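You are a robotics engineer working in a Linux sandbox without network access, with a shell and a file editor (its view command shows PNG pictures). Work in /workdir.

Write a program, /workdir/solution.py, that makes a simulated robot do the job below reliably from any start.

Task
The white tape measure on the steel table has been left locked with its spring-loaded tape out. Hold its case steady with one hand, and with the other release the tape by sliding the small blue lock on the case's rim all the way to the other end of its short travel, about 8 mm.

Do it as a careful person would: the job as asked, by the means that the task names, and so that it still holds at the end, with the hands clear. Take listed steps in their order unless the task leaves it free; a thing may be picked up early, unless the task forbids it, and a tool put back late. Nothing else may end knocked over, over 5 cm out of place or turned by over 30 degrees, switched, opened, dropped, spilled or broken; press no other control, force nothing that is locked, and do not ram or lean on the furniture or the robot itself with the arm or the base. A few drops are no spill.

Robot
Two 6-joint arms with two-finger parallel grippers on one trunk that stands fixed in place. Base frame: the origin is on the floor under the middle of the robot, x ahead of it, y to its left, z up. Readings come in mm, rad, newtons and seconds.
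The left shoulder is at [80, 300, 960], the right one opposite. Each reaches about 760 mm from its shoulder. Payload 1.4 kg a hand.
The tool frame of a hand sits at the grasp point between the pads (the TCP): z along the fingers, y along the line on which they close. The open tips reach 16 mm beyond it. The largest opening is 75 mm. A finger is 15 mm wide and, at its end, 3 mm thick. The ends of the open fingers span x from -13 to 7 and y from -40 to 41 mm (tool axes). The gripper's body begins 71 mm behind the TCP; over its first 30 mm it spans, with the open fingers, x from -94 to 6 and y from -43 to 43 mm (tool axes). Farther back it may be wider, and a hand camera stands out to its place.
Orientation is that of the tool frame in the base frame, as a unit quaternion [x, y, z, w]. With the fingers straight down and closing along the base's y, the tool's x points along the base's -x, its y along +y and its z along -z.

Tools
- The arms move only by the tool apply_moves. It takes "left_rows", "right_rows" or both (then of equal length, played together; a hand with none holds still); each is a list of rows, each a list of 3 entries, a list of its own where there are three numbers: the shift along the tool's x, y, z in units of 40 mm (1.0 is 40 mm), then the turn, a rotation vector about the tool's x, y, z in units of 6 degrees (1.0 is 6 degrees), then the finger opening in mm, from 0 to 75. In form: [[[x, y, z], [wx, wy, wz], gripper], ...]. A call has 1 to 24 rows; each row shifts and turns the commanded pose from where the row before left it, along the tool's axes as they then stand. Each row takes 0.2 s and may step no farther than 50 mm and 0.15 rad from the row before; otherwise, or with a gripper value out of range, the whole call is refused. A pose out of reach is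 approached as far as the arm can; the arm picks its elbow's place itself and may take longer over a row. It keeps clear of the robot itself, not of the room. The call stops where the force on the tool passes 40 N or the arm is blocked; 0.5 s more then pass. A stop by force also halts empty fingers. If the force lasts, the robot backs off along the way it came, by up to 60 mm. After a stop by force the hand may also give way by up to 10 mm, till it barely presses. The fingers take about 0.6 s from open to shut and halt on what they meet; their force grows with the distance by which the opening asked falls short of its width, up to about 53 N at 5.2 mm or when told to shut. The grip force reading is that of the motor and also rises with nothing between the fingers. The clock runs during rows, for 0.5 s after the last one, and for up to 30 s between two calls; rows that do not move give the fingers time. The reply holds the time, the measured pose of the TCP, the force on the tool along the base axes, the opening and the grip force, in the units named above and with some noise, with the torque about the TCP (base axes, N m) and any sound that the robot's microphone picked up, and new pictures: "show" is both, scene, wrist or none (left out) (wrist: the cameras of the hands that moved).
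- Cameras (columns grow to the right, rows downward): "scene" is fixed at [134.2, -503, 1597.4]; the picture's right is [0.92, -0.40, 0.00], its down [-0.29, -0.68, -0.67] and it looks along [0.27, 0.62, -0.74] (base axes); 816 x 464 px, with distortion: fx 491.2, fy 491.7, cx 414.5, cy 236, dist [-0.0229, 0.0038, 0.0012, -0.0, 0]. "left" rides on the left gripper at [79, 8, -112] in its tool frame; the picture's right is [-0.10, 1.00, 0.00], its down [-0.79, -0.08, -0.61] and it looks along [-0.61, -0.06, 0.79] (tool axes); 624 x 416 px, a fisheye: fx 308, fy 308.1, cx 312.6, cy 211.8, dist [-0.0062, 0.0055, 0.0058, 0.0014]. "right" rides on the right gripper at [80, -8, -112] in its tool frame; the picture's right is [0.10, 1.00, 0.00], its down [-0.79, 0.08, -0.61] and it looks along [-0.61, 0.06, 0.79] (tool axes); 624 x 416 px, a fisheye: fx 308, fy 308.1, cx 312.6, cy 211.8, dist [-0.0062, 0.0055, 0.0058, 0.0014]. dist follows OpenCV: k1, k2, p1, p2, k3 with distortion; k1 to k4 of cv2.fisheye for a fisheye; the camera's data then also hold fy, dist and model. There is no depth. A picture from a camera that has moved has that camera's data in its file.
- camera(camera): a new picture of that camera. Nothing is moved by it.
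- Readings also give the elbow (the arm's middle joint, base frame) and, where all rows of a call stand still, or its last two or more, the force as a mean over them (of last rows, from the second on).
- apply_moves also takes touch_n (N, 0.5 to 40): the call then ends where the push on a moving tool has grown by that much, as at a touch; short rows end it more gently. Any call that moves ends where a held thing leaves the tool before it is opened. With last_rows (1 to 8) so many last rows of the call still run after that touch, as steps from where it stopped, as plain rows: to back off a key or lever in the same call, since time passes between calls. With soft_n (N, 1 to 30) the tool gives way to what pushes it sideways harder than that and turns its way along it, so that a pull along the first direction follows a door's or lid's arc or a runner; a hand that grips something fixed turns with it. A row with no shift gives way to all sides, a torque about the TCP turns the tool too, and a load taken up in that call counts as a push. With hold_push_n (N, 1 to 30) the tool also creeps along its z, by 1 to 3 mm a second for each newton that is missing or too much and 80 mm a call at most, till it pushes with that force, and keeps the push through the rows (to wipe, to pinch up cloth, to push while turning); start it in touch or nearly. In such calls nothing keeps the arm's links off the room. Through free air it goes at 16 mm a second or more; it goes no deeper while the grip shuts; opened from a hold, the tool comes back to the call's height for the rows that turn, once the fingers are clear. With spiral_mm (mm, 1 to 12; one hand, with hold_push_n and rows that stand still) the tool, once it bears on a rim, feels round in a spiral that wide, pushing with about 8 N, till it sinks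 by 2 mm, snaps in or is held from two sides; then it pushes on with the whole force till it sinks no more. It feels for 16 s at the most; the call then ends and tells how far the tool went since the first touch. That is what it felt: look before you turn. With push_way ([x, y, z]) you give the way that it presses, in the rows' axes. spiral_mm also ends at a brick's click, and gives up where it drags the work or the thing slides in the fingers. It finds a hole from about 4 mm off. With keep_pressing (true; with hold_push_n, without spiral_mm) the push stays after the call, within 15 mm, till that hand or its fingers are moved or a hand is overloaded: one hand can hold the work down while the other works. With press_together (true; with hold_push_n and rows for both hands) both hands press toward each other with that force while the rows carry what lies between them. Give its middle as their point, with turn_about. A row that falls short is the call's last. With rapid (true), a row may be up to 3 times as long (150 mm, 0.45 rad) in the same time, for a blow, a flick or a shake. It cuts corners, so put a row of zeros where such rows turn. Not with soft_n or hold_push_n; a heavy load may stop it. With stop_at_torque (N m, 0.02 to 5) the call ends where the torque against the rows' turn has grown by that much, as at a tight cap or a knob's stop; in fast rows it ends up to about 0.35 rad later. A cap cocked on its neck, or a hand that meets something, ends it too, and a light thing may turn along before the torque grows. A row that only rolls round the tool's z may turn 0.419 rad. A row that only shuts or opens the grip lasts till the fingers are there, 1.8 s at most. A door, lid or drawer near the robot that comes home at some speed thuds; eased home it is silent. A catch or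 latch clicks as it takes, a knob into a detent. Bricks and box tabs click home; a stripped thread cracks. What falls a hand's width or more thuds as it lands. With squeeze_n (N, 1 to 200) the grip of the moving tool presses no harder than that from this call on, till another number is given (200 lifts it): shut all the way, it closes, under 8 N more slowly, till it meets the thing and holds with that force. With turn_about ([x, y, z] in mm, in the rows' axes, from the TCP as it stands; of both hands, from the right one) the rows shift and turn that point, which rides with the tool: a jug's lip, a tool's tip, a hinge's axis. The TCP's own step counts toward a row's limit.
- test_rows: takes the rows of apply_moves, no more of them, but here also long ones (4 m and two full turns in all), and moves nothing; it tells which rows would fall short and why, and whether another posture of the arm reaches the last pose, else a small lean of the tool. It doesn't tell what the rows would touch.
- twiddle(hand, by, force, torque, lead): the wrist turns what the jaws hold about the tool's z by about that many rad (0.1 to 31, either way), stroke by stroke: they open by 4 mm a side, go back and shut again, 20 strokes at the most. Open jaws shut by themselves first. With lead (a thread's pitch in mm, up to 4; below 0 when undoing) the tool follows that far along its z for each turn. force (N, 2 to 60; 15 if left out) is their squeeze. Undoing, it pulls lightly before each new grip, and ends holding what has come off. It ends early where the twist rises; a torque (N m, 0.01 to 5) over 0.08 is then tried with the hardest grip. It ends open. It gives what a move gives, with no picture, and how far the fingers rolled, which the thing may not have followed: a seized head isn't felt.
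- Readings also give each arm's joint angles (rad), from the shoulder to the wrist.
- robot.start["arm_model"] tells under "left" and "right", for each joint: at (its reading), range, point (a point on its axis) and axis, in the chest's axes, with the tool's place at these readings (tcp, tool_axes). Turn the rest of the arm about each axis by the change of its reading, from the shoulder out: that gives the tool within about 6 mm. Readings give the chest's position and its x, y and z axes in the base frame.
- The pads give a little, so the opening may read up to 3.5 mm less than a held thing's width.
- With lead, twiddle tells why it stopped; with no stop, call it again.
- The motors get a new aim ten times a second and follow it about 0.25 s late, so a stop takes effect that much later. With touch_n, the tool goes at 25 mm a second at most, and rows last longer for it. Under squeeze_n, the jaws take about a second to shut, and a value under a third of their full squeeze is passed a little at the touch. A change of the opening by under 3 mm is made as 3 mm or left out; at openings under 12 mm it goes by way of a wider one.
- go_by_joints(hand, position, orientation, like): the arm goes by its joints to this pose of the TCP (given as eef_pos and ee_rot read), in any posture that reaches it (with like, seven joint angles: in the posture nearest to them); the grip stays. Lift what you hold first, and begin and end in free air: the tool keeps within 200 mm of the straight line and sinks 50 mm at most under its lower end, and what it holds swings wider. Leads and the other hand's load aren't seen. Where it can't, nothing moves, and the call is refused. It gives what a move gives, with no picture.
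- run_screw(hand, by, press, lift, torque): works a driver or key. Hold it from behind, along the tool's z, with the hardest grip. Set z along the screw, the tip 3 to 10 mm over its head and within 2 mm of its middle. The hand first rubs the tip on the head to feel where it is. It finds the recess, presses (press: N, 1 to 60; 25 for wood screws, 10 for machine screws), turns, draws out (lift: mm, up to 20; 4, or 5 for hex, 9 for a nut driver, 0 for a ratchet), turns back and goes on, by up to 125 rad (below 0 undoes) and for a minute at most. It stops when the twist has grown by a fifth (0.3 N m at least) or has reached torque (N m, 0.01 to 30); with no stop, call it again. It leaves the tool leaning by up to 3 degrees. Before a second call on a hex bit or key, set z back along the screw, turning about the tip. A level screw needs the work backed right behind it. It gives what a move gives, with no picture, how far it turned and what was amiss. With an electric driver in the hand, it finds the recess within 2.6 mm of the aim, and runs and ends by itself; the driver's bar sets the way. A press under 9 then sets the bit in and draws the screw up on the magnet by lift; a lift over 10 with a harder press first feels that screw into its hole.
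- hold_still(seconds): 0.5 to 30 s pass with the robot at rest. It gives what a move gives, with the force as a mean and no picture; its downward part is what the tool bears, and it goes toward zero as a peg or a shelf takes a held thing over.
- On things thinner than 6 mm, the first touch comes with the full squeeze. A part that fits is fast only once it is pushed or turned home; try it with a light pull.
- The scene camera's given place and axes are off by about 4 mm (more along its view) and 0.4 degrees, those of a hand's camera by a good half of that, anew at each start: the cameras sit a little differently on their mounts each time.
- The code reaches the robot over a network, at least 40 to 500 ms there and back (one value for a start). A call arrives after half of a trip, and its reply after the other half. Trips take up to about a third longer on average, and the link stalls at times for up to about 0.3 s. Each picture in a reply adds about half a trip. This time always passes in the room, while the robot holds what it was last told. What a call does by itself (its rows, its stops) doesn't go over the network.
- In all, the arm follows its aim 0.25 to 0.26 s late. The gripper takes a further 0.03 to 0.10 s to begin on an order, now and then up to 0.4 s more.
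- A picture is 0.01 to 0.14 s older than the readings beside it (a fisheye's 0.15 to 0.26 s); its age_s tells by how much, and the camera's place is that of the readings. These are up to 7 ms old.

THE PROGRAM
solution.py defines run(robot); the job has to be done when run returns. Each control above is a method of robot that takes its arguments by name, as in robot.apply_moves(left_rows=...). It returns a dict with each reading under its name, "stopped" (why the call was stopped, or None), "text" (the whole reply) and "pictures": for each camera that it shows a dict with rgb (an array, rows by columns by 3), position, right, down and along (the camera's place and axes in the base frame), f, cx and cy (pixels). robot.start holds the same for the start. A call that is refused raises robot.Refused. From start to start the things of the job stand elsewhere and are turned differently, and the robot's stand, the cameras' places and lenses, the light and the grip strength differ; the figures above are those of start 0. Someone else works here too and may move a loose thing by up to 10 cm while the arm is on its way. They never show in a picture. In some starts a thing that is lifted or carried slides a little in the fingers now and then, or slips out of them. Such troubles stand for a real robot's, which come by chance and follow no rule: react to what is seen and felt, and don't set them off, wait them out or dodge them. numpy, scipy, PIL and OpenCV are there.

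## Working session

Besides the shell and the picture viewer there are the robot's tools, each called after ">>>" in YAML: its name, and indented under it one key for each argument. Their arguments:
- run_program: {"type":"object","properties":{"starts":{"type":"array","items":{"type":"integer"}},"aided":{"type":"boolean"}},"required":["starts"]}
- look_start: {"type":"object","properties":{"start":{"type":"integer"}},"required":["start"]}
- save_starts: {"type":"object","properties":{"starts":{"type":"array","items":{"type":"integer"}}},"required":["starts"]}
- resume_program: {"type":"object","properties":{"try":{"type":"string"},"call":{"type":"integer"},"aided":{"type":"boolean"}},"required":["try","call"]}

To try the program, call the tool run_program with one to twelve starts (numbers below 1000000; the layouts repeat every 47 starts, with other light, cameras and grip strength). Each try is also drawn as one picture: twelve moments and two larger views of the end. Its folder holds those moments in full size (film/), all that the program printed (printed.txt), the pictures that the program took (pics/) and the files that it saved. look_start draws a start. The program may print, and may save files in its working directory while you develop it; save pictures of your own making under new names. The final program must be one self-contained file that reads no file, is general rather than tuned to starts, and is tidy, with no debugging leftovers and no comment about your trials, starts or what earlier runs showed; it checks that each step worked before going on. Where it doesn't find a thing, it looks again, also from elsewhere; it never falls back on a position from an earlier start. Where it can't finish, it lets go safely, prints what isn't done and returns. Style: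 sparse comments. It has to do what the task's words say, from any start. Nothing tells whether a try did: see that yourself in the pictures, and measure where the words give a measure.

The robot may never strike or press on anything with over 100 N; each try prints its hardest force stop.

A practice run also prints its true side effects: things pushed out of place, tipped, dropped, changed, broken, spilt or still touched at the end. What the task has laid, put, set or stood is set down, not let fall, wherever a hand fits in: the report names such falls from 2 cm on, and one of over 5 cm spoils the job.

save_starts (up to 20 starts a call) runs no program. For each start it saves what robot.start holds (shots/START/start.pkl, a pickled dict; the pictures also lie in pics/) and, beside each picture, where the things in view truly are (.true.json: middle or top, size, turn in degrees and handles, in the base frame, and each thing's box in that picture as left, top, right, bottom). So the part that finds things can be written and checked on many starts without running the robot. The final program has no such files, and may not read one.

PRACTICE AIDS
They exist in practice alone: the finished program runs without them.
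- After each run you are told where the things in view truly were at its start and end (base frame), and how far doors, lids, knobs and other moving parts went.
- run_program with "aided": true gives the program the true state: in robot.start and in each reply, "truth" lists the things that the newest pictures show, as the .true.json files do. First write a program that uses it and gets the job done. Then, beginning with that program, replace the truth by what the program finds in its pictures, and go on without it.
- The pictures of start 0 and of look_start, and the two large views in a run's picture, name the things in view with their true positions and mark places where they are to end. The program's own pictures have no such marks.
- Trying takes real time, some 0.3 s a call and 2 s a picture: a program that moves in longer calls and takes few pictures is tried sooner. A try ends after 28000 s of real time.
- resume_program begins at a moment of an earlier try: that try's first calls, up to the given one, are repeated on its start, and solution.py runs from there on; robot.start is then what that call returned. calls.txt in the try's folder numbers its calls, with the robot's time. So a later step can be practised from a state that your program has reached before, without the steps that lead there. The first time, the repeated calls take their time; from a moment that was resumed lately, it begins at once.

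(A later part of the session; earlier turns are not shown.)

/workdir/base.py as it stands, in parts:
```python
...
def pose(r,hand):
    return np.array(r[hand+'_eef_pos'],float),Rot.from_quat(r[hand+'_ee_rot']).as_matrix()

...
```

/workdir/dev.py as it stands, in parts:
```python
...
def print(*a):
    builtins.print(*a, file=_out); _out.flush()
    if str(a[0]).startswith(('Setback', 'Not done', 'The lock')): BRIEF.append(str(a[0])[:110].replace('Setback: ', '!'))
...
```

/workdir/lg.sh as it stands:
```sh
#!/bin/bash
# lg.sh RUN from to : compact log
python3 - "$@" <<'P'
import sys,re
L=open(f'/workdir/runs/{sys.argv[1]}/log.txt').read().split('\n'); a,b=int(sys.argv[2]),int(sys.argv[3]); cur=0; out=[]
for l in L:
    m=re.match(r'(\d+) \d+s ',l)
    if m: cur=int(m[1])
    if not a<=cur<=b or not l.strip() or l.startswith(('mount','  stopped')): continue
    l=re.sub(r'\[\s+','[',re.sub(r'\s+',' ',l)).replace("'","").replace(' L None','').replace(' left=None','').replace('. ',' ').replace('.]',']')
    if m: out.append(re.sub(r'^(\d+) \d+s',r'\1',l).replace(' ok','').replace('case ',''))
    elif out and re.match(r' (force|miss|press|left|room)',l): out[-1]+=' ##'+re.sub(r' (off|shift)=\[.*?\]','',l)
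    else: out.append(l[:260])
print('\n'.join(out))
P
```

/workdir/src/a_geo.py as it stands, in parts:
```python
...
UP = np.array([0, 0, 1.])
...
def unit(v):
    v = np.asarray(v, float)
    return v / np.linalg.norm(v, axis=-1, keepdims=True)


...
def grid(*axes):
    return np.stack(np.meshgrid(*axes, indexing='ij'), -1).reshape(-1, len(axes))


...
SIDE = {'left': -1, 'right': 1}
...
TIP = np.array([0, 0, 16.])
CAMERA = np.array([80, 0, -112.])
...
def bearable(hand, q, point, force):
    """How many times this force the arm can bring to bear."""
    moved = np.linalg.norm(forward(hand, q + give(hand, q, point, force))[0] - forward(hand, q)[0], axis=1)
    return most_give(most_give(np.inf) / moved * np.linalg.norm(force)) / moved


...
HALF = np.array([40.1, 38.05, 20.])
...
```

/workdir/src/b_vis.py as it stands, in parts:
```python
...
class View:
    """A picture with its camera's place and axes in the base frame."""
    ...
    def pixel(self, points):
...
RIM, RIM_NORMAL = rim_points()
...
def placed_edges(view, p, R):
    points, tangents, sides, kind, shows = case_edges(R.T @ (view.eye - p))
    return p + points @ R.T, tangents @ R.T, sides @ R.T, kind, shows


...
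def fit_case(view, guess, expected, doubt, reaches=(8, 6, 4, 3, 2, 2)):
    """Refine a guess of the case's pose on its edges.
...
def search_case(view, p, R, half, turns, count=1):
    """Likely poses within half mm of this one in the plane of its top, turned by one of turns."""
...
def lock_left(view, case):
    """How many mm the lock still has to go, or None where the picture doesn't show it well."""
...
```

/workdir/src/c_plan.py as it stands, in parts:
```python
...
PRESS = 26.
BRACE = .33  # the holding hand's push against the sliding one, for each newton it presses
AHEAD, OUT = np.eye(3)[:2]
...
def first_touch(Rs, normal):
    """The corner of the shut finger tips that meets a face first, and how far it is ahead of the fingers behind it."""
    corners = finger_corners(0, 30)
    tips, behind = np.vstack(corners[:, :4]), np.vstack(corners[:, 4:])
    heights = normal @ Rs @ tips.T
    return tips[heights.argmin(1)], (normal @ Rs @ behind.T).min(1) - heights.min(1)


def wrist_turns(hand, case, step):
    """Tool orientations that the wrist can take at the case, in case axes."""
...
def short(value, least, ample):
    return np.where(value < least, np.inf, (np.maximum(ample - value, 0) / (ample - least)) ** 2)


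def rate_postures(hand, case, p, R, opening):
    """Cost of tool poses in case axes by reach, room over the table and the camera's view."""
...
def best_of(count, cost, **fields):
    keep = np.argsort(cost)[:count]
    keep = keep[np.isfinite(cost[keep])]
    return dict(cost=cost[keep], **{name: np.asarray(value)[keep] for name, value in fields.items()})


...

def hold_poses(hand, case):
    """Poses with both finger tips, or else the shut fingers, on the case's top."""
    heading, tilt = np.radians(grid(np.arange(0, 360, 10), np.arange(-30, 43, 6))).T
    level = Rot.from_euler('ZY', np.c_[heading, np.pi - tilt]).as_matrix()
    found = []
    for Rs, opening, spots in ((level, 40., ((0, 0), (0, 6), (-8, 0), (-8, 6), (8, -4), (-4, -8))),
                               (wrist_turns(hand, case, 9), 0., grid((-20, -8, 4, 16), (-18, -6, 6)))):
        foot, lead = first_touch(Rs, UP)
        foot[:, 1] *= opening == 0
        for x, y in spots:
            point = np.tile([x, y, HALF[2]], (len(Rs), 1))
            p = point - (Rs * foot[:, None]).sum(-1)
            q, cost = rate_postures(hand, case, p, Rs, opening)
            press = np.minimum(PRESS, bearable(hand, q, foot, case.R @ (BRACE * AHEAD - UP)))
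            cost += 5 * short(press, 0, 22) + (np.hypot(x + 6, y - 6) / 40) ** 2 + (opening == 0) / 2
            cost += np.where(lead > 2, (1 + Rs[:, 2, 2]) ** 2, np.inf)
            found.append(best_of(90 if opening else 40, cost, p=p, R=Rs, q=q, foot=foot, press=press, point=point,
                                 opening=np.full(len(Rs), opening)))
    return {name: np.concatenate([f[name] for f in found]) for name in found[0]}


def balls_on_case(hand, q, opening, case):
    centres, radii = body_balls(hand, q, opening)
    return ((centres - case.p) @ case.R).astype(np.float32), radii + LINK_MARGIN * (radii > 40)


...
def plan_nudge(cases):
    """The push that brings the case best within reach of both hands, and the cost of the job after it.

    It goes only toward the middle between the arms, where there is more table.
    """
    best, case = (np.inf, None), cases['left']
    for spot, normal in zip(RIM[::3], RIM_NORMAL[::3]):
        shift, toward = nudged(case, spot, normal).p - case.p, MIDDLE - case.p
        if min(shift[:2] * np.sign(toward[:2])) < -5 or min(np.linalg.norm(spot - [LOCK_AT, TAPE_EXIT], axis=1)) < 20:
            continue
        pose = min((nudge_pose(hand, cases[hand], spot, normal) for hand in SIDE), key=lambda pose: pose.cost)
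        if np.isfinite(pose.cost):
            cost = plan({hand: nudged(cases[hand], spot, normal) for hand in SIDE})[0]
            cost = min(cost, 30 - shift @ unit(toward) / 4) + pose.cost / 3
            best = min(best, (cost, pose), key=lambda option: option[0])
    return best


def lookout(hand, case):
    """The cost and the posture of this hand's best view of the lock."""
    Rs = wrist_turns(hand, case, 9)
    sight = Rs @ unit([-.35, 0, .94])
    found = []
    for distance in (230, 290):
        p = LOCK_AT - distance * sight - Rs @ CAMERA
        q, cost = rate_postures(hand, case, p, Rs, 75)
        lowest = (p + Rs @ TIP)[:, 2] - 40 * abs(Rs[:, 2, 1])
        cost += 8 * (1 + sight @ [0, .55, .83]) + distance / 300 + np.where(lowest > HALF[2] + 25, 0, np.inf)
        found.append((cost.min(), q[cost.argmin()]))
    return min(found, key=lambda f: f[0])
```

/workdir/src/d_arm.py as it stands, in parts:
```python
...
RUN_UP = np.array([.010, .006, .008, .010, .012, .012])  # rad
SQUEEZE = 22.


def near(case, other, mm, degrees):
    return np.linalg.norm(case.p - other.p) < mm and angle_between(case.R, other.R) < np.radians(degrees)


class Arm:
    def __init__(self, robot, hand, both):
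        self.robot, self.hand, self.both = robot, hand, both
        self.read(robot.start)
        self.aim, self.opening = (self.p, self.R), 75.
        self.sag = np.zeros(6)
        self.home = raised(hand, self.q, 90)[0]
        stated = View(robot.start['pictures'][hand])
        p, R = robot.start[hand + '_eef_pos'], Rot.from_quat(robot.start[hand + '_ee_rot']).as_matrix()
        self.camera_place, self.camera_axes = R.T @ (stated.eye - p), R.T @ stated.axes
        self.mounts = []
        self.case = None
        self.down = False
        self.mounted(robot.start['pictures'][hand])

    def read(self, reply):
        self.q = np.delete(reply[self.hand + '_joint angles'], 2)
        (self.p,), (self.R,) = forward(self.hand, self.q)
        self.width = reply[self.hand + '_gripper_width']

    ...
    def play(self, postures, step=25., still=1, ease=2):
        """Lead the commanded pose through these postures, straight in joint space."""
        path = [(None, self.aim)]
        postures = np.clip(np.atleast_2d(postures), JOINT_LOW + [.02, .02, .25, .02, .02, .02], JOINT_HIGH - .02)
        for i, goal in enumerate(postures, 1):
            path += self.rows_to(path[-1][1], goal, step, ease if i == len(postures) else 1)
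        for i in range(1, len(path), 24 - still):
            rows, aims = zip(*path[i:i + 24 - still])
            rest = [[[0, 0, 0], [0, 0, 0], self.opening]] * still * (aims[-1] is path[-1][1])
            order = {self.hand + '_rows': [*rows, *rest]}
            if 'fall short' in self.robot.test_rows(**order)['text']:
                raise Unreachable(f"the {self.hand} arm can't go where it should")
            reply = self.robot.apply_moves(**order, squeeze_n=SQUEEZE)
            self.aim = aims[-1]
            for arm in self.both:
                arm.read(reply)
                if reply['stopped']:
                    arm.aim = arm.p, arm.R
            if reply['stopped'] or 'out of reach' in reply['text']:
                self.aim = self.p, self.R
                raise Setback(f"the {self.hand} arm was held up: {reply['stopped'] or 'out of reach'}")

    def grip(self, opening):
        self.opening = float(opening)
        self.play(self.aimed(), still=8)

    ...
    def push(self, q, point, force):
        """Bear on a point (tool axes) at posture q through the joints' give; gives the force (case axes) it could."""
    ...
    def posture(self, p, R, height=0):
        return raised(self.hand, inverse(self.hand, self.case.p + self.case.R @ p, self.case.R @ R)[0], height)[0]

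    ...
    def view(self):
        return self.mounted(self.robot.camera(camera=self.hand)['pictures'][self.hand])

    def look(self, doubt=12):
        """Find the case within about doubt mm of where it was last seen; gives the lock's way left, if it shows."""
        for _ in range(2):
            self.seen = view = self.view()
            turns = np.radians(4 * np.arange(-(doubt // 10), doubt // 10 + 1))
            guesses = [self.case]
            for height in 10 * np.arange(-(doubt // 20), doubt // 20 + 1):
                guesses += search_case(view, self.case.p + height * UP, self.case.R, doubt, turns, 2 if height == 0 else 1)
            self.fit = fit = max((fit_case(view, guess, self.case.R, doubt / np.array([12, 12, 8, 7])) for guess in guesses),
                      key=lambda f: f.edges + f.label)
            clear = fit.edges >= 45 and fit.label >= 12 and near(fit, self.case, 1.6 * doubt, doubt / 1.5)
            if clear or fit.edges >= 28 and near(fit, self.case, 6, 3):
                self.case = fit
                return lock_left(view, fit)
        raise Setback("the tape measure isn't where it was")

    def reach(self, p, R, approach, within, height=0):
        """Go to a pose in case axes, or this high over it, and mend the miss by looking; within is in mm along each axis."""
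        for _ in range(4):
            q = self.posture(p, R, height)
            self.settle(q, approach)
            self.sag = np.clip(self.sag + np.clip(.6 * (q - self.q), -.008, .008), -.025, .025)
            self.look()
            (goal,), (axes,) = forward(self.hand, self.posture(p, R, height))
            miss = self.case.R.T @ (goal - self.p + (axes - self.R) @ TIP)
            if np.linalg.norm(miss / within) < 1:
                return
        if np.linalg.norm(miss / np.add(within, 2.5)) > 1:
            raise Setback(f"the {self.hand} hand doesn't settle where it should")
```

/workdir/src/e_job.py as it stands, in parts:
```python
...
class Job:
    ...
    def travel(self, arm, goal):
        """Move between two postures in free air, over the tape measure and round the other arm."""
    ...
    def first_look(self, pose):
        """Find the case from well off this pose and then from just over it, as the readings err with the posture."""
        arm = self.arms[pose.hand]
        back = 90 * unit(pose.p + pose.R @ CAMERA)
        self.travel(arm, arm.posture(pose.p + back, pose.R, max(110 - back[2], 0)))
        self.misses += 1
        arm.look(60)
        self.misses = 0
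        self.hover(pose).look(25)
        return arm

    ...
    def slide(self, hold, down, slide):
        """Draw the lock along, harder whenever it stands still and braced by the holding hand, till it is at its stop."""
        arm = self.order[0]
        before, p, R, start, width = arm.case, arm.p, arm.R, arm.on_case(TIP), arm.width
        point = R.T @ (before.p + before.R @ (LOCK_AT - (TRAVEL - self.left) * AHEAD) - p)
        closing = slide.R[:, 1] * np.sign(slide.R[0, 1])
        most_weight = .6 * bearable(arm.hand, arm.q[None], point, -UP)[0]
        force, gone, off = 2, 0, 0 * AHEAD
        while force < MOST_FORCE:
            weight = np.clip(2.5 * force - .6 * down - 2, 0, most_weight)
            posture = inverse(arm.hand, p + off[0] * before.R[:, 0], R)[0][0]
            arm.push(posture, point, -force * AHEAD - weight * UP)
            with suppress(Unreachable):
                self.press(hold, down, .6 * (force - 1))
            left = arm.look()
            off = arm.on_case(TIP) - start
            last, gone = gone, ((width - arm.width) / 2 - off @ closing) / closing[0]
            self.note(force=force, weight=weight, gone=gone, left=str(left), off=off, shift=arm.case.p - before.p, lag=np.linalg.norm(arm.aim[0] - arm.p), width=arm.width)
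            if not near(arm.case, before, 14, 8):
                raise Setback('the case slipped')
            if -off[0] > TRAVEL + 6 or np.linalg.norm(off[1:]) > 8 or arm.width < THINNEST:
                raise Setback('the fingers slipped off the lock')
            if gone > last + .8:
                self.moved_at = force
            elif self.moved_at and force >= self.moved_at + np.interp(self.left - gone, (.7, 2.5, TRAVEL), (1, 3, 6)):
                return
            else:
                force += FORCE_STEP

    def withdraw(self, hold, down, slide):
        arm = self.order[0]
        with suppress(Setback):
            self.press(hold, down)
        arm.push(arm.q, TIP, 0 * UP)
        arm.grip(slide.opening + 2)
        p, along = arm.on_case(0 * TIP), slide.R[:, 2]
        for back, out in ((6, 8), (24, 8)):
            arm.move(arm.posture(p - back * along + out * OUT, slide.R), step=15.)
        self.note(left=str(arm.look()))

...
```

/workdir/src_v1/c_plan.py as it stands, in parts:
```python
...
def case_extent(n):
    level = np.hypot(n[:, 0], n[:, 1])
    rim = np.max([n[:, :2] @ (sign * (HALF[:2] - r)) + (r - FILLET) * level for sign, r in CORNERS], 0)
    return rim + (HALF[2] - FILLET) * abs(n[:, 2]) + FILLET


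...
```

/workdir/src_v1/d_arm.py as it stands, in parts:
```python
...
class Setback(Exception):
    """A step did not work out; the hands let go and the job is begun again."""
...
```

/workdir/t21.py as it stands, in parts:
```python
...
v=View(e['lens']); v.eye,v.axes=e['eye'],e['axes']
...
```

```bash
cd /workdir && ./lg.sh 022_start30 0 30 | cut -c1-250 | grep -v " nudge 1" ; ./lg.sh 022_start7 0 99 | grep -E "cost|after|way=|press" | cut -c1-250;  ./lg.sh 022_start18 0 99 | grep -E "cost|after|way=|press" | cut -c1-250
```

```text
 cost=5.4
0 r first_look 46 20 [598.1 261.4 922.6] -146.8 tilt [0.6 4.9] tip [106.3 58.3 64.1] F [6 3 -0] | [584.0, 244.0] -123.0 lock 8.0
1 r first_look 58 43 [587.6 263.1 921.1] -131.1 tilt [-3.7 2 ] tip [24.1 58.5 73.5] F [16 0 -1] | [584.0, 244.0] -123.0 lock 8.0
2 l first_look 116 39 [595 245.8 894.3] -126.3 tilt [-4.7 0.1] tip [-31.8 31.7 117.7] F [2 -1 -2] L 8.0 | [584.0, 244.0] -123.0 lock 8.0
3 l first_look 137 56 [589.8 243 894.3] -126.1 tilt [-5.2 0.3] tip [-9.2 5.9 92.1] F [-7 6 2] L 8.0 | [584.0, 244.0] -123.0 lock 8.0
 cost=4.9
 hold left {room: 35.39, cost: 0.1, p: [-5.8, -10.15, 36.86], q: [-0.15, 0.89, 0.95, 1.17, 1.03, 1.68], foot: [-6.0, -0.0, 16.0], press: 15.74, point: [-4.0, -8.0, 20.0], opening: 40.0} z [0.32 0.38 -0.87] x [0.56 0.66 0.5 ]
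 slide right {cost: 4.8, p: [32.08, 45.49, 7.84], q: [0.72, 1.2, 0.73, 0.01, 1.67, 1.45], opening: 33.6, overlap: 4.43, lift: 0.0} z [-0.9 0.19 -0.39] x [-0.18 -0.98 -0.08]
4 l hold 143 57 [588 241.8 892.9] -126.2 tilt [-4.6 0.2] tip [-5.6 1.3 88.5] F [-5 4 1] L 8.0 | [584.0, 244.0] -123.0 lock 8.0
5 l hold 127 54 [584.8 239.3 891.5] -126.3 tilt [-4.7 0.4] tip [-5.3 0.7 48 ] F [3 -3 -0] L 7.75 | [584.0, 244.0] -123.0 lock 8.0
6 l hold 120 52 [583.7 240.1 890.9] -126.2 tilt [-4.7 0.5] tip [-2.2 -1.5 31.8] F [-1 0 1] L 7.75 | [584.0, 244.0] -123.0 lock 8.0
7 l hold 111 46 [582.8 240.5 890.4] -126.1 tilt [-4.6 0.4] tip [-2.1 -4 23 ] F [1 -1 3] L 7.75 | [584.0, 244.0] -123.0 lock 8.0 ## press=4.0 miss=[-1.4 0 0 ] lag=20.5
8 l hold 116 49 [581.9 241.4 887.4] -126.2 tilt [-4.2 0.2] tip [-2.2 -4.1 22.8] F [6 -5 9] L 7.75 | [584.0, 244.0] -123.0 lock 8.0 ## press=12.0 miss=[-1.5 -0.1 -0.1] lag=62.4
9 l hold 114 48 [582.2 243.4 885.4] -126.0 tilt [-4 0] tip [-2.2 -4.1 22.9] F [4 -2 15] L 7.75 | [584.0, 244.0] -123.0 lock 8.0 ## press=17.2 miss=[-1.5 -0.1 -0.1] lag=91.2
10 r pinch 97 37 [578.8 262.9 926 ] -124.8 tilt [-4.9 -4.5] tip [11.6 56.5 74.3] F [10 -2 0] | [584.0, 244.0] -123.0 lock 8.0
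Setback: the holding hand leaves no way to the lock.
11 l check 125 59 [587.7 236.7 891.8] -126.9 tilt [-3.3 1.2] tip [11 9.5 78.6] F [5 -7 -1] L 7.75 | [584.0, 244.0] -123.0 lock 8.0
Setback: the lock is 8 mm short of its stop.
 cost=5.5
12 r first_look 71 47 [580.7 254.2 929 ] -132.3 tilt [-1.7 5.2] tip [98.6 40.1 60.6] F [6 -1 0] | [584.0, 244.0] -123.0 lock 8.0
13 r first_look 103 44 [579.5 264.1 927.9] -124.6 tilt [-4.9 -4.7] tip [22.3 55.3 83 ] F [5 -1 0] | [584.0, 244.0] -123.0 lock 8.0
14 l first_look 121 43 [594.9 246.1 893.7] -126.2 tilt [-4.8 0.1] tip [-29.9 30 101.9] F [-1 2 -2] L 8.25 | [584.0, 244.0] -123.0 lock 8.0
15 l first_look 142 58 [588.2 242.4 892.8] -126.1 tilt [-5.1 0.4] tip [-11.3 4.5 88.7] F [-5 6 1] L 8.0 | [584.0, 244.0] -123.0 lock 8.0
 cost=inf
 after=2.4
 nudge left {cost: 0.37, p: [-61.56, 6.3, 13.3], normal: [-1.0, 0.0, 0.0]} z [0.1 0.59 -0.8 ] x [0.99 0.05 0.16]
16 l first_look 148 60 [586.5 248.4 889.4] -126.1 tilt [-4.3 -1.4] tip [-55.4 -20.7 113.1] F [4 -3 0] | [584.0, 244.0] -123.0 lock 8.0
17 l first_look 80 45 [583.8 246.9 886.1] -126.4 tilt [-4.4 -1.4] tip [-72.6 23.9 74.5] F [5 -5 0] | [584.0, 244.0] -123.0 lock 8.0
19 l nudge 77 43 [579.3 245.5 885.7] -126.5 tilt [-4.6 -0.8] tip [-66.6 15.8 5.4] F [0 -1 2] | [584.0, 244.0] -123.0 lock 8.0
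 way=12.0 shift=[1.3 -0.2 2.7] turn=0.3
 way=18.0 shift=[0.7 -2.1 2.1] turn=0.6
 way=24.0 shift=[-2.6 -6 2.4] turn=2.1
 way=30.0 shift=[-5 -9.9 1.7] turn=3.6
 way=36.0 shift=[-8.4 -13.1 1.4] turn=4.7
 way=42.0 shift=[-13.3 -18.5 1.8] turn=6.8
 way=48.0 shift=[-17 -23.1 2.1] turn=7.2
28 l nudge 99 59 [556.5 217 888.4] -133.7 tilt [-4.4 -0.7] tip [-48.2 11 -0.2] F [-5 3 -1] | [561.0, 218.0] -130.0 lock 8.0
 way=54.0 shift=[-21.2 -28 1.6] turn=7.3
 cost=2.1
29 r first_look 148 55 [557.7 234.2 928.6] -131.3 tilt [-5.2 -3.7] tip [93.8 45.1 78.8] F [3 0 1] | [561.0, 218.0] -130.0 lock 8.0
30 r first_look 137 59 [554.8 235.5 922.3] -131.5 tilt [-5.1 -4.1] tip [6 52.6 76.7] F [8 -1 1] | [561.0, 218.0] -130.0 lock 8.0
 cost=inf
 after=8.9
 nudge left {cost: 2.04, p: [-41.33, 54.03, 9.72], normal: [-0.2, 0.98, 0.0]} z [0.85 0.2 -0.49] x [0.28 -0.96 0.09]
 way=12.0 shift=[-0.9 -2.3 -0.3] turn=0.1
 way=18.0 shift=[-1.7 -2.8 -0.9] turn=0.3
 way=24.0 shift=[-4.4 -5.8 -0.3] turn=0.9
 way=30.0 shift=[-9.6 -11 -1.4] turn=2.5
 way=36.0 shift=[-12.6 -13.5 -1.7] turn=3.4
 way=42.0 shift=[-16.4 -18 -0.8] turn=5.3
 way=48.0 shift=[-20.3 -21.7 -0.8] turn=7.6
 way=54.0 shift=[-24.9 -24.8 -1.6] turn=10.7
 cost=8.4
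 cost=7.7
 hold right {room: 42.24, cost: 3.54, p: [0.59, -19.23, 30.69], q: [0.62, 0.99, 1.07, 0.0, 1.4, 1.52], foot: [-6.0, -3.0, 16.0], press: 5.61, point: [4.0, -6.0, 20.0], opening: 0.0} z [-0.17 0.85 -0.5 ] x [-0.98 -0.19 0.01]
 slide left {cost: 4.14, p: [8.35, 48.66, 7.95], q: [-0.01, 1.12, 0.73, 0.73, 0.93, 0.82], opening: 37.01, overlap: 2.94, lift: 2.28} z [0.75 0.05 -0.66] x [0.04 -1 -0.03]
20 r hold 107 20 [592.8 168.7 897.4] -55.6 tilt [-0.2 -2.2] tip [-3.5 -5.7 21.4] F [0 -3 4] | [598.0, 165.0] -56.0 lock 8.0 ## press=4.0 miss=[-1.3 -0.1 -1.3] lag=48.2
21 r hold 110 21 [592.5 168.3 895 ] -55.7 tilt [-0.1 -2 ] tip [-3.5 -5.6 21.3] F [-0 4 6] | [598.0, 165.0] -56.0 lock 8.0 ## press=6.0 miss=[-1.4 0.1 -1.4] lag=74.4
22 r hold 107 21 [593 167.8 895 ] -55.7 tilt [-0.1 -2 ] tip [-3.5 -5.6 21.3] F [0 0 7] | [598.0, 165.0] -56.0 lock 8.0 ## press=6.0 miss=[-1.4 0 -1.4] lag=76.4
 slide left {cost: 4.1, p: [8.35, 48.66, 7.95], q: [-0.02, 1.13, 0.73, 0.73, 0.92, 0.82], opening: 37.01, overlap: 2.94, lift: 2.28} z [0.75 0.05 -0.66] x [0.04 -1 -0.03] ## room=42.4
 cost=9.0
 after=5.8
 nudge left {cost: 0.71, p: [-0.11, -59.22, 7.97], normal: [-0.0, -1.0, 0.0]} z [-0.74 0.1 -0.66] x [0.09 0.99 0.05]
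 way=12.0 shift=[-0.2 -3.5 1.5] turn=0.3
 way=18.0 shift=[-0.1 -3.1 1.3] turn=0.3
 way=24.0 shift=[-3.5 -5.5 1.7] turn=1.9
 way=30.0 shift=[-8.8 -8.5 0.8] turn=2.9
 way=36.0 shift=[-12.9 -11.2 1.3] turn=4.1
 way=42.0 shift=[-17.7 -14.2 1.3] turn=5.4
 way=48.0 shift=[-23.4 -17.2 1.3] turn=5.9
 way=54.0 shift=[-28.1 -20.9 0.6] turn=5.9
 cost=6.3
 cost=6.1
 hold right {room: 9.3, cost: 3.7, p: [-32.12, 12.69, 31.38], q: [0.61, 1.09, 0.9, 0.11, 1.07, 1.14], foot: [7.5, -3.0, 16.0], press: 7.0, point: [-20.0, 6.0, 20.0], opening: 0.0} z [0.5 -0.75 -0.43] x [0.73 0.63 -0.25]
 slide left {cost: 0.9, p: [16.09, 54.82, 10.3], q: [0.32, 0.28, 1.95, 0.31, 1.97, 0.79], opening: 36.35, overlap: 5.08, lift: 0.0} z [-0.16 -0.62 -0.77] x [-0.12 0.78 -0.61]
19 r hold 88 24 [536.7 208.9 886.6] 119.5 tilt [6.6 -1.6] tip [-23.6 2.9 23.3] F [-0 1 3] L 7.75 | [536.0, 210.0] 122.0 lock 8.0 ## press=4.0 miss=[0.5 2.2 -1.2] lag=40.4
20 r hold 92 28 [536.8 208.3 885.5] 119.5 tilt [6.6 -1.4] tip [-23.6 3 23.1] F [-0 2 7] L 8.0 | [536.0, 210.0] 122.0 lock 8.0 ## press=7.1 miss=[0.5 2.3 -1.4] lag=75.8
21 r hold 94 28 [537.1 208.2 884.5] 119.3 tilt [6.6 -1.4] tip [-23.6 2.9 23.1] F [1 4 5] L 7.75 | [536.0, 210.0] 122.0 lock 8.0 ## press=7.0 miss=[0.4 2.3 -1.4] lag=75.3
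 slide left {cost: 0.9, p: [16.09, 54.82, 10.3], q: [0.33, 0.28, 1.95, 0.32, 1.98, 0.79], opening: 36.35, overlap: 5.08, lift: 0.0} z [-0.16 -0.62 -0.77] x [-0.12 0.78 -0.61] ## room=7.5
```

```bash
cd /workdir && cat t21.py; cat > ov.py <<'EOF'
import pickle,sys
from PIL import Image, ImageDraw
for f in ('a_geo','b_vis'): exec(open(f'src/{f}.py').read())
L=pickle.load(open(f'runs/{sys.argv[1]}/log.pkl','rb')); ids=[int(a) for a in sys.argv[2:]]
im=Image.new('RGB',(2*624,416*((len(ids)+1)//2)))
for k,i in enumerate(ids):
    e=L[i]; v=View(e['lens']); v.eye,v.axes=e['eye'],e['axes']
    t=Image.fromarray(e['lens']['rgb']); d=ImageDraw.Draw(t)
    for (p,R),c in ((e['prior'],(255,255,0)),(e['fit'],(255,0,0))):
        pts,_,_,_,shows=placed_edges(v,p,R)
        for u in v.pixel(pts)[shows]: d.point(tuple(u),fill=c)
    d.text((4,4),f"{i} {e['hand']} {e['tag']}",fill=(255,0,0))
    im.paste(t,(k%2*624,k//2*416))
im.save('view/sheet.png')
EOF
python3 ov.py 022_start30 0 1 12 13
```

```text
import pickle,sys,re
for f in ('a_geo','b_vis'): exec(open(f'src/{f}.py').read())
np.set_printoptions(precision=1,suppress=True,linewidth=200)
L=pickle.load(open(f'runs/{sys.argv[1]}/log.pkl','rb'))
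e=L[int(sys.argv[2])]; case=SimpleNamespace(p=e['prior'][0],R=e['prior'][1])
v=View(e['lens']); v.eye,v.axes=e['eye'],e['axes']
print(case.p,np.degrees(yaw_of(case.R)),inverse(e['hand'],e['p'],e['R'])[0].round(2).tolist())
for h in range(-20,51,10):
    for g in search_case(v,case.p+h*UP,case.R,50,np.radians(np.arange(-16,17,4)),2):
        f=fit_case(v,g,case.R,40/np.array([12,12,8,7])); print(h,'%.2f'%g.score,f.edges,f.label,f.p,'%.1f'%np.degrees(yaw_of(f.R)),np.degrees(f.R[:2,2]))
```

View /workdir/view/sheet.png

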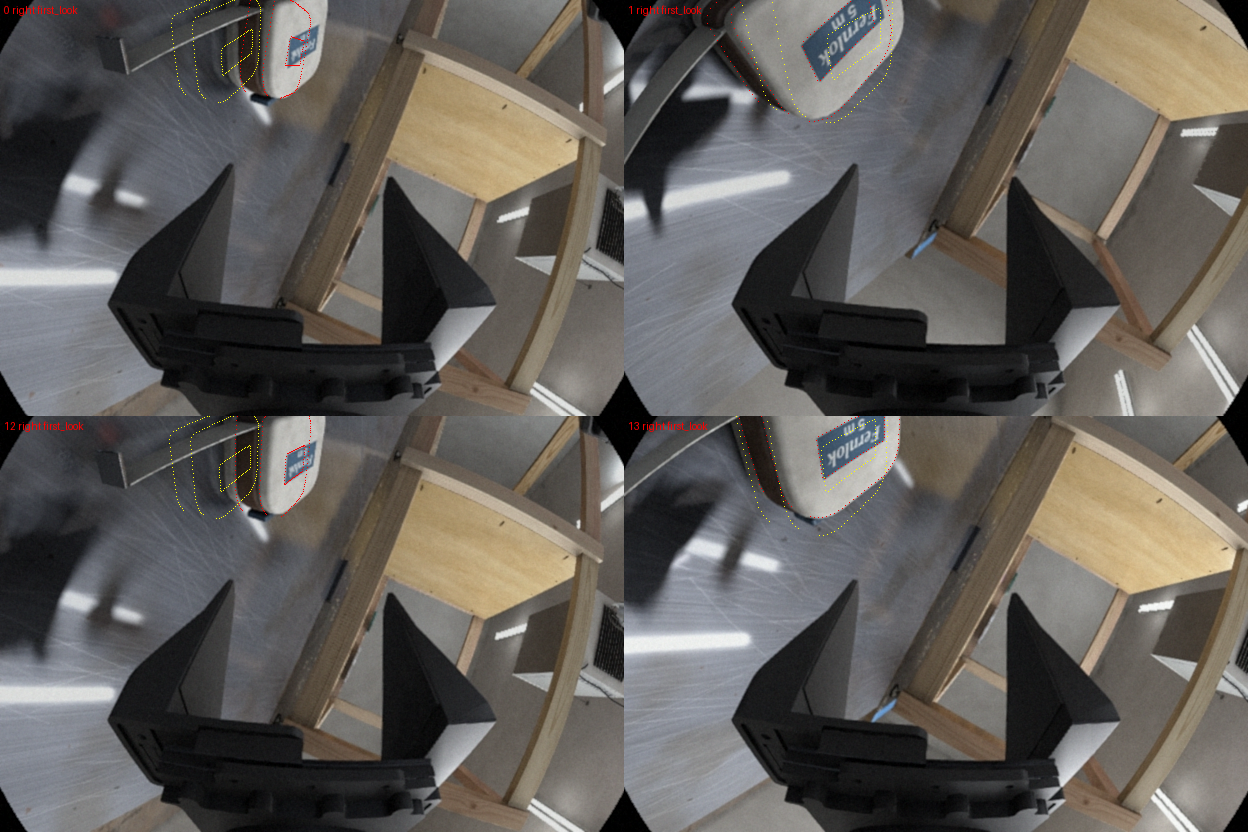

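```bash
cd /workdir && sed -i 's/range(-20,51,10)/range(0,71,10)/; s/40\/np.array/60\/np.array/' t21.py && OMP_NUM_THREADS=1 python3 t21.py 022_start30 0 && OMP_NUM_THREADS=1 python3 t21.py 022_start30 12; python3 - <<'EOF'
import pickle,glob,numpy as np
exec(open('/workdir/src/a_geo.py').read())
np.set_printoptions(precision=1,suppress=True,linewidth=200)
for f in sorted(glob.glob('/workdir/runs/0[12]*/log.pkl')):
    try: L=pickle.load(open(f,'rb'))
    except Exception: continue
    out=[]
    for h in SIDE:
        E=[e for e in L if e.get('hand')==h and e.get('ok')]
        if E: z=np.array([e['fit'][0][2]-885 for e in E]); t=np.array([np.degrees(np.arccos(e['fit'][1][2,2])) for e in E]); out.append('%s z %.0f..%.0f tilt %.1f'%(h[0],z.min(),z.max(),np.median(t)))
    print(f.split('/')[-2],*out,sep=' | ')
EOF
```

```text
[582.7 244.3 885. ] -123.12402638963461 [[0.69, 0.68, 1.51, -0.34, 1.55, 1.45]]
0 0.31 0 0 [536.  213.8 893.9] -120.6 [1.9 1.5]
0 0.25 0 0 [584.  269.2 885. ] -123.1 [0. 0.]
10 0.26 0 0 [593.3 255.9 895. ] -123.1 [0. 0.]
10 0.21 0 0 [569.9 258.6 895. ] -123.1 [0. 0.]
20 0.30 0 0 [570.5 240.3 905. ] -127.1 [0. 0.]
20 0.23 0 0 [590.3 259.7 905. ] -127.1 [0. 0.]
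30 0.33 126 54 [578.3 259.1 933.6] -124.5 [-4.9 -4.4]
30 0.31 54 20 [594.8 260.  922.6] -132.0 [-3.1  6.4]
40 0.51 81 35 [594.1 274.7 932.2] -131.5 [-1.5  2.8]
40 0.50 124 53 [578.2 259.1 933.6] -124.5 [-4.9 -4.4]
50 0.58 123 52 [578.2 259.1 933.6] -124.5 [-4.9 -4.4]
50 0.54 122 51 [578.2 259.1 933.6] -124.5 [-4.9 -4.4]
60 0.46 120 49 [578.2 259.1 933.6] -124.5 [-4.9 -4.3]
60 0.34 37 12 [540.1 226.3 939.2] -110.6 [ -4.2 -19.2]
70 0.21 0 0 [566.3 250.3 955. ] -135.1 [0. 0.]
70 0.19 0 0 [557.5 214.8 955. ] -123.1 [0. 0.]
[582.7 244.2 885. ] -122.75923735898769 [[0.69, 0.68, 1.51, -0.35, 1.54, 1.44]]
0 0.30 0 0 [533.6 211.7 892.4] -126.9 [-4.8 -1.3]
0 0.25 0 0 [583.1 267.8 885. ] -122.8 [0. 0.]
10 0.26 0 0 [592.  256.7 895. ] -122.8 [0. 0.]
10 0.21 0 0 [521.7 207.3 900.6] -144.4 [-8.   8.6]
20 0.30 0 0 [571.9 239.3 905. ] -122.8 [0. 0.]
20 0.24 48 9 [592.1 266.7 920.5] -118.8 [1.2 1.6]
30 0.34 127 55 [578.3 259.1 933.1] -124.6 [-4.9 -4.3]
30 0.31 41 28 [618.8 287.9 907.4] -128.0 [ 9.  -9.1]
40 0.55 80 33 [593.1 274.  932.1] -132.1 [-1.3  3. ]
40 0.53 125 53 [578.3 259.1 933.1] -124.6 [-4.9 -4.3]
50 0.57 128 55 [578.2 259.1 933.1] -124.5 [-4.9 -4.3]
50 0.53 127 55 [578.3 259.1 933.1] -124.6 [-4.9 -4.3]
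60 0.48 125 54 [578.3 259.1 933.1] -124.5 [-4.9 -4.3]
60 0.34 0 0 [539.4 219.4 935.8] -120.1 [-2.6 -9.8]
70 0.21 0 0 [565.5 248.8 955. ] -134.8 [0. 0.]
70 0.18 0 0 [558.5 215.8 955. ] -122.8 [0. 0.]
010_start0 | l z 5..7 tilt 5.5 | r z 12..18 tilt 2.6
010_start2 | l z -2..-1 tilt 1.3 | r z -8..-5 tilt 3.3
010_start5 | l z 3..13 tilt 3.8 | r z 14..15 tilt 3.2
013_start0 | l z -5..9 tilt 5.2 | r z 12..18 tilt 2.6
013_start2 | l z -9..-9 tilt 1.9 | r z -8..-5 tilt 3.3
013_start5 | l z 2..13 tilt 3.9
014_start2 | r z -9..-5 tilt 3.6
014_start25 | r z -4..-2 tilt 1.5
015_start2 | l z -3..-3 tilt 0.8 | r z -4..-4 tilt 3.4
015_start25 | l z 3..4 tilt 2.8 | r z -7..-1 tilt 1.6
015_start28 | l z 5..6 tilt 3.2 | r z 4..12 tilt 3.5
015_start5 | l z 2..11 tilt 3.8 | r z 12..15 tilt 3.2
016_start2 | l z -2..-1 tilt 0.9 | r z -9..-3 tilt 3.3
016_start28 | l z -1..8 tilt 3.4 | r z 4..12 tilt 3.3
016_start5 | l z 1..13 tilt 3.6 | r z 9..14 tilt 3.1
016_start7 | l z -4..-2 tilt 3.6 | r z 2..18 tilt 2.9
017_start0 | l z -5..22 tilt 4.9 | r z 11..15 tilt 2.6
017_start28 | l z 0..7 tilt 3.1 | r z 4..14 tilt 3.5
017_start29 | l z 6..18 tilt 5.7 | r z 10..12 tilt 3.0
017_start3 | l z 1..11 tilt 2.5 | r z -3..3 tilt 2.9
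018_start0 | l z -4..18 tilt 4.9 | r z 12..15 tilt 2.6
018_start18 | l z 1..2 tilt 2.0 | r z 2..7 tilt 7.0
018_start2 | l z -4..-1 tilt 1.0 | r z -10..-3 tilt 3.5
018_start29 | l z 6..19 tilt 5.8 | r z 11..13 tilt 3.0
018_start5 | l z 3..14 tilt 3.9 | r z 12..15 tilt 3.2
018_start7
019_start18 | l z -0..2 tilt 2.1 | r z 1..7 tilt 7.0
019_start2 | l z -5..-0 tilt 1.1 | r z -10..-6 tilt 3.5
019_start29 | l z 5..17 tilt 6.6 | r z 9..12 tilt 2.9
019_start30
019_start35 | l z -13..-3 tilt 3.5 | r z 5..14 tilt 3.4
019_start5 | l z 11..11 tilt 4.0 | r z 14..15 tilt 3.0
020_start18 | l z 2..2 tilt 1.9 | r z 2..4 tilt 7.0
020_start35 | l z -14..-3 tilt 3.6 | r z 7..13 tilt 3.4
022_start18 | l z -6..3 tilt 2.1 | r z -3..5 tilt 6.9
022_start30 | l z 0..9 tilt 4.5 | r z 34..44 tilt 6.6
022_start41 | l z -18..-14 tilt 3.8 | r z 15..19 tilt 3.6
022_start46 | l z -27..-18 tilt 4.7 | r z -8..-2 tilt 1.5
022_start5 | l z 2..13 tilt 3.9 | r z 9..14 tilt 3.2
022_start7 | l z -6..-1 tilt 3.4 | r z 10..15 tilt 2.3
```

```bash
cd /workdir && cp -r src src_v4 && cat t8.py && python3 - <<'EOF'
p='src/c_plan.py'; s=open(p).read()
old=s[s.index("def hold_poses("):s.index("def balls_on_case")]
new='''def hold_poses(hand, case):
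    """Poses with both finger tips, or else the shut fingers, on the case's top; near the lock they hold it best."""
    heading, tilt = np.radians(grid(np.arange(0, 360, 10), np.arange(-30, 43, 6))).T
    level = Rot.from_euler('ZY', np.c_[heading, np.pi - tilt]).as_matrix()
    found = []
    for Rs, opening in ((level, 40.), (wrist_turns(hand, case, 9), 0.)):
        foot, lead = first_touch(Rs, UP)
        foot[:, 1] *= opening == 0
        spread = opening / 2 * abs(Rs[:, :, 1] @ RIM_NORMAL.T)
        for x, y in grid((-20, -8, 4, 16), (-18, -6, 6, 18)):
            point = np.tile([x, y, HALF[2]], (len(Rs), 1))
            p = point - (Rs * foot[:, None]).sum(-1)
            q, cost = rate_postures(hand, case, p, Rs, opening)
            press = np.minimum(PRESS, bearable(hand, q, foot, case.R @ (BRACE * AHEAD - UP)))
            firmness = press * 52 / (58 - y) * (1.3 if opening else 1)
            inset = (case_extent(RIM_NORMAL) - point @ RIM_NORMAL.T - spread).min(1)
            cost += 5 * short(firmness, 0, 28) + short(inset, 10, 20) + ((x + 8) / 45) ** 2
            cost += np.where(lead > 2, (1 + Rs[:, 2, 2]) ** 2, np.inf)
            found.append(best_of(35, cost, p=p, R=Rs, q=q, foot=foot, press=press, point=point, opening=np.full(len(Rs), opening)))
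    return {name: np.concatenate([f[name] for f in found]) for name in found[0]}


'''
s=s.replace(old,new)
s=s.replace("    for spot, normal in zip(RIM[::3], RIM_NORMAL[::3]):","    for spot, normal in zip(RIM[::3] + 4 * UP, RIM_NORMAL[::3]):")
open(p,'w').write(s)

p='src/d_arm.py'; s=open(p).read()
s=s.replace("SQUEEZE = 22.\n","SQUEEZE = 11.  # N; a harder grip squeezes the lock out of the finger tips\n")
s=s.replace("self.aim, self.opening = (self.p, self.R), 75.","self.aim, self.opening, self.squeeze = (self.p, self.R), 75., SQUEEZE")
s=s.replace("squeeze_n=SQUEEZE","squeeze_n=self.squeeze")
old=s[s.index("    def look("):s.index("    def reach(")]
new='''    def look(self, doubt=12):
        """Find the case within about doubt mm of where it was last seen, else twice as far; gives the lock's way left, if it shows."""
        for doubt in (doubt, 2 * doubt):
            self.seen = view = self.view()
            turns, levels = np.radians(4 * np.arange(-(doubt // 10), doubt // 10 + 1)), min(doubt // 15, 4)
            guesses = [self.case]
            for height in 15 * np.arange(-levels, levels + 1):
                guesses += search_case(view, self.case.p + height * UP, self.case.R, doubt, turns, 2 if height == 0 else 1)
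            fits = [fit_case(view, guess, self.case.R, doubt / np.array([12, 12, 8, 7])) for guess in guesses]
            self.fit = fit = max(fits, key=lambda f: f.edges + f.label)
            clear = fit.edges >= 40 + doubt / 2 and fit.label >= 12 and near(fit, self.case, 1.6 * doubt, doubt / 1.5)
            if clear or fit.edges >= 28 and near(fit, self.case, 6, 3):
                self.case = fit
                return lock_left(view, fit)
        raise Setback("the tape measure isn't where it was")

'''
s=s.replace(old,new)
open(p,'w').write(s)

p='src/e_job.py'; s=open(p).read()
s=s.replace("""        back = 90 * unit(pose.p + pose.R @ CAMERA)
        self.travel(arm, arm.posture(pose.p + back, pose.R, max(110 - back[2], 0)))
""","""        p = -115 * pose.R[:, 2]
        self.travel(arm, arm.posture(p, pose.R, max(95 - lowest_tip(p, pose.R), 0)))
""")
s=s.replace("""            arm.push(posture, point, -force * AHEAD - weight * UP)
""","""            arm.squeeze = max(SQUEEZE, 1.2 * force + 2)
            arm.push(posture, point, -force * AHEAD - weight * UP)
""")
s=s.replace("""        arm.push(arm.q, TIP, 0 * UP)
        arm.grip(slide.opening + 2)
""","""        arm.squeeze = SQUEEZE
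        arm.push(arm.q, TIP, 0 * UP)
        arm.grip(slide.opening + 2)
""")
open(p,'w').write(s)

p='src/c_plan.py'; s=open(p).read()
s=s.replace("""def lookout(hand, case):""","""def lowest_tip(p, R):
    return (p + R @ TIP)[..., 2] - 40 * abs(R[..., 2, 1])


def lookout(hand, case):""")
s=s.replace("""        lowest = (p + Rs @ TIP)[:, 2] - 40 * abs(Rs[:, 2, 1])
        cost += 8 * (1 + sight @ [0, .55, .83]) + distance / 300 + np.where(lowest > HALF[2] + 25, 0, np.inf)
""","""        cost += 8 * (1 + sight @ [0, .55, .83]) + distance / 300 + np.where(lowest_tip(p, Rs) > HALF[2] + 45, 0, np.inf)
""")
open(p,'w').write(s)
EOF
```

```text
import pickle,time,sys
from multiprocessing import Pool
for f in ('a_geo','c_plan'): exec(open(f'src/{f}.py').read())
np.set_printoptions(precision=2,suppress=True,linewidth=200)
lay=pickle.load(open('lay.pkl','rb'))
def one(s):
    c,y=lay[s]; case=SimpleNamespace(p=c,R=rotz(np.radians(y))); t0=time.time()
    _,H,S=plan(dict(left=case,right=case))
    if H is None: return f'{s} NONE {c} {y} '+str({h:(len(slide_poses(h,case)['cost']),len(hold_poses(h,case)['cost'])) for h in SIDE})
    sp=lambda a: inverse(a.hand,*forward(a.hand,a.q))[1][0]
    return ' '.join(map(str,(s,'n%3d'%((y+90)%360),S.hand[0],'c %.1f'%S.cost,'z',S.R[:,2],'xy %.1f'%S.R[1,0],'tip',(S.p+S.R@TIP).round(),'ov %.1f lift %.1f'%(S.overlap,S.lift),'sp %.0f'%sp(S),'| H c %.1f'%H.cost,int(H.opening),H.point[:2],'tilt %.0f'%np.degrees(np.arccos(-H.R[2,2])),'sp %.0f'%sp(H),'N %.0f'%H.press,'room %.0f'%H.room)))
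with Pool(2) as P:
    for r in P.imap(one,[int(a) for a in sys.argv[1:]] or range(47)): print(r,flush=True)
```

```bash
cd /workdir && time OMP_NUM_THREADS=1 python3 t8.py
```

```text
multiprocessing.pool.RemoteTraceback: 
"""
Traceback (most recent call last):
  File "/workdir/t8.py", line 8, in one
    _,H,S=plan(dict(left=case,right=case))
          ~~~~^^^^^^^^^^^^^^^^^^^^^^^^^^^^
  File "<string>", line 171, in plan
  File "<string>", line 108, in hold_poses
NameError: name 'RIM_NORMAL' is not defined
"""

The above exception was the direct cause of the following exception:

Traceback (most recent call last):
  File "/workdir/t8.py", line 13, in <module>
    for r in P.imap(one,[int(a) for a in sys.argv[1:]] or range(47)): print(r,flush=True)
             ~~~~~~^^^^^^^^^^^^^^^^^^^^^^^^^^^^^^^^^^^^^^^^^^^^^^^^^
NameError: name 'RIM_NORMAL' is not defined

real	0m0.332s
user	0m0.290s
sys	0m0.048s
```

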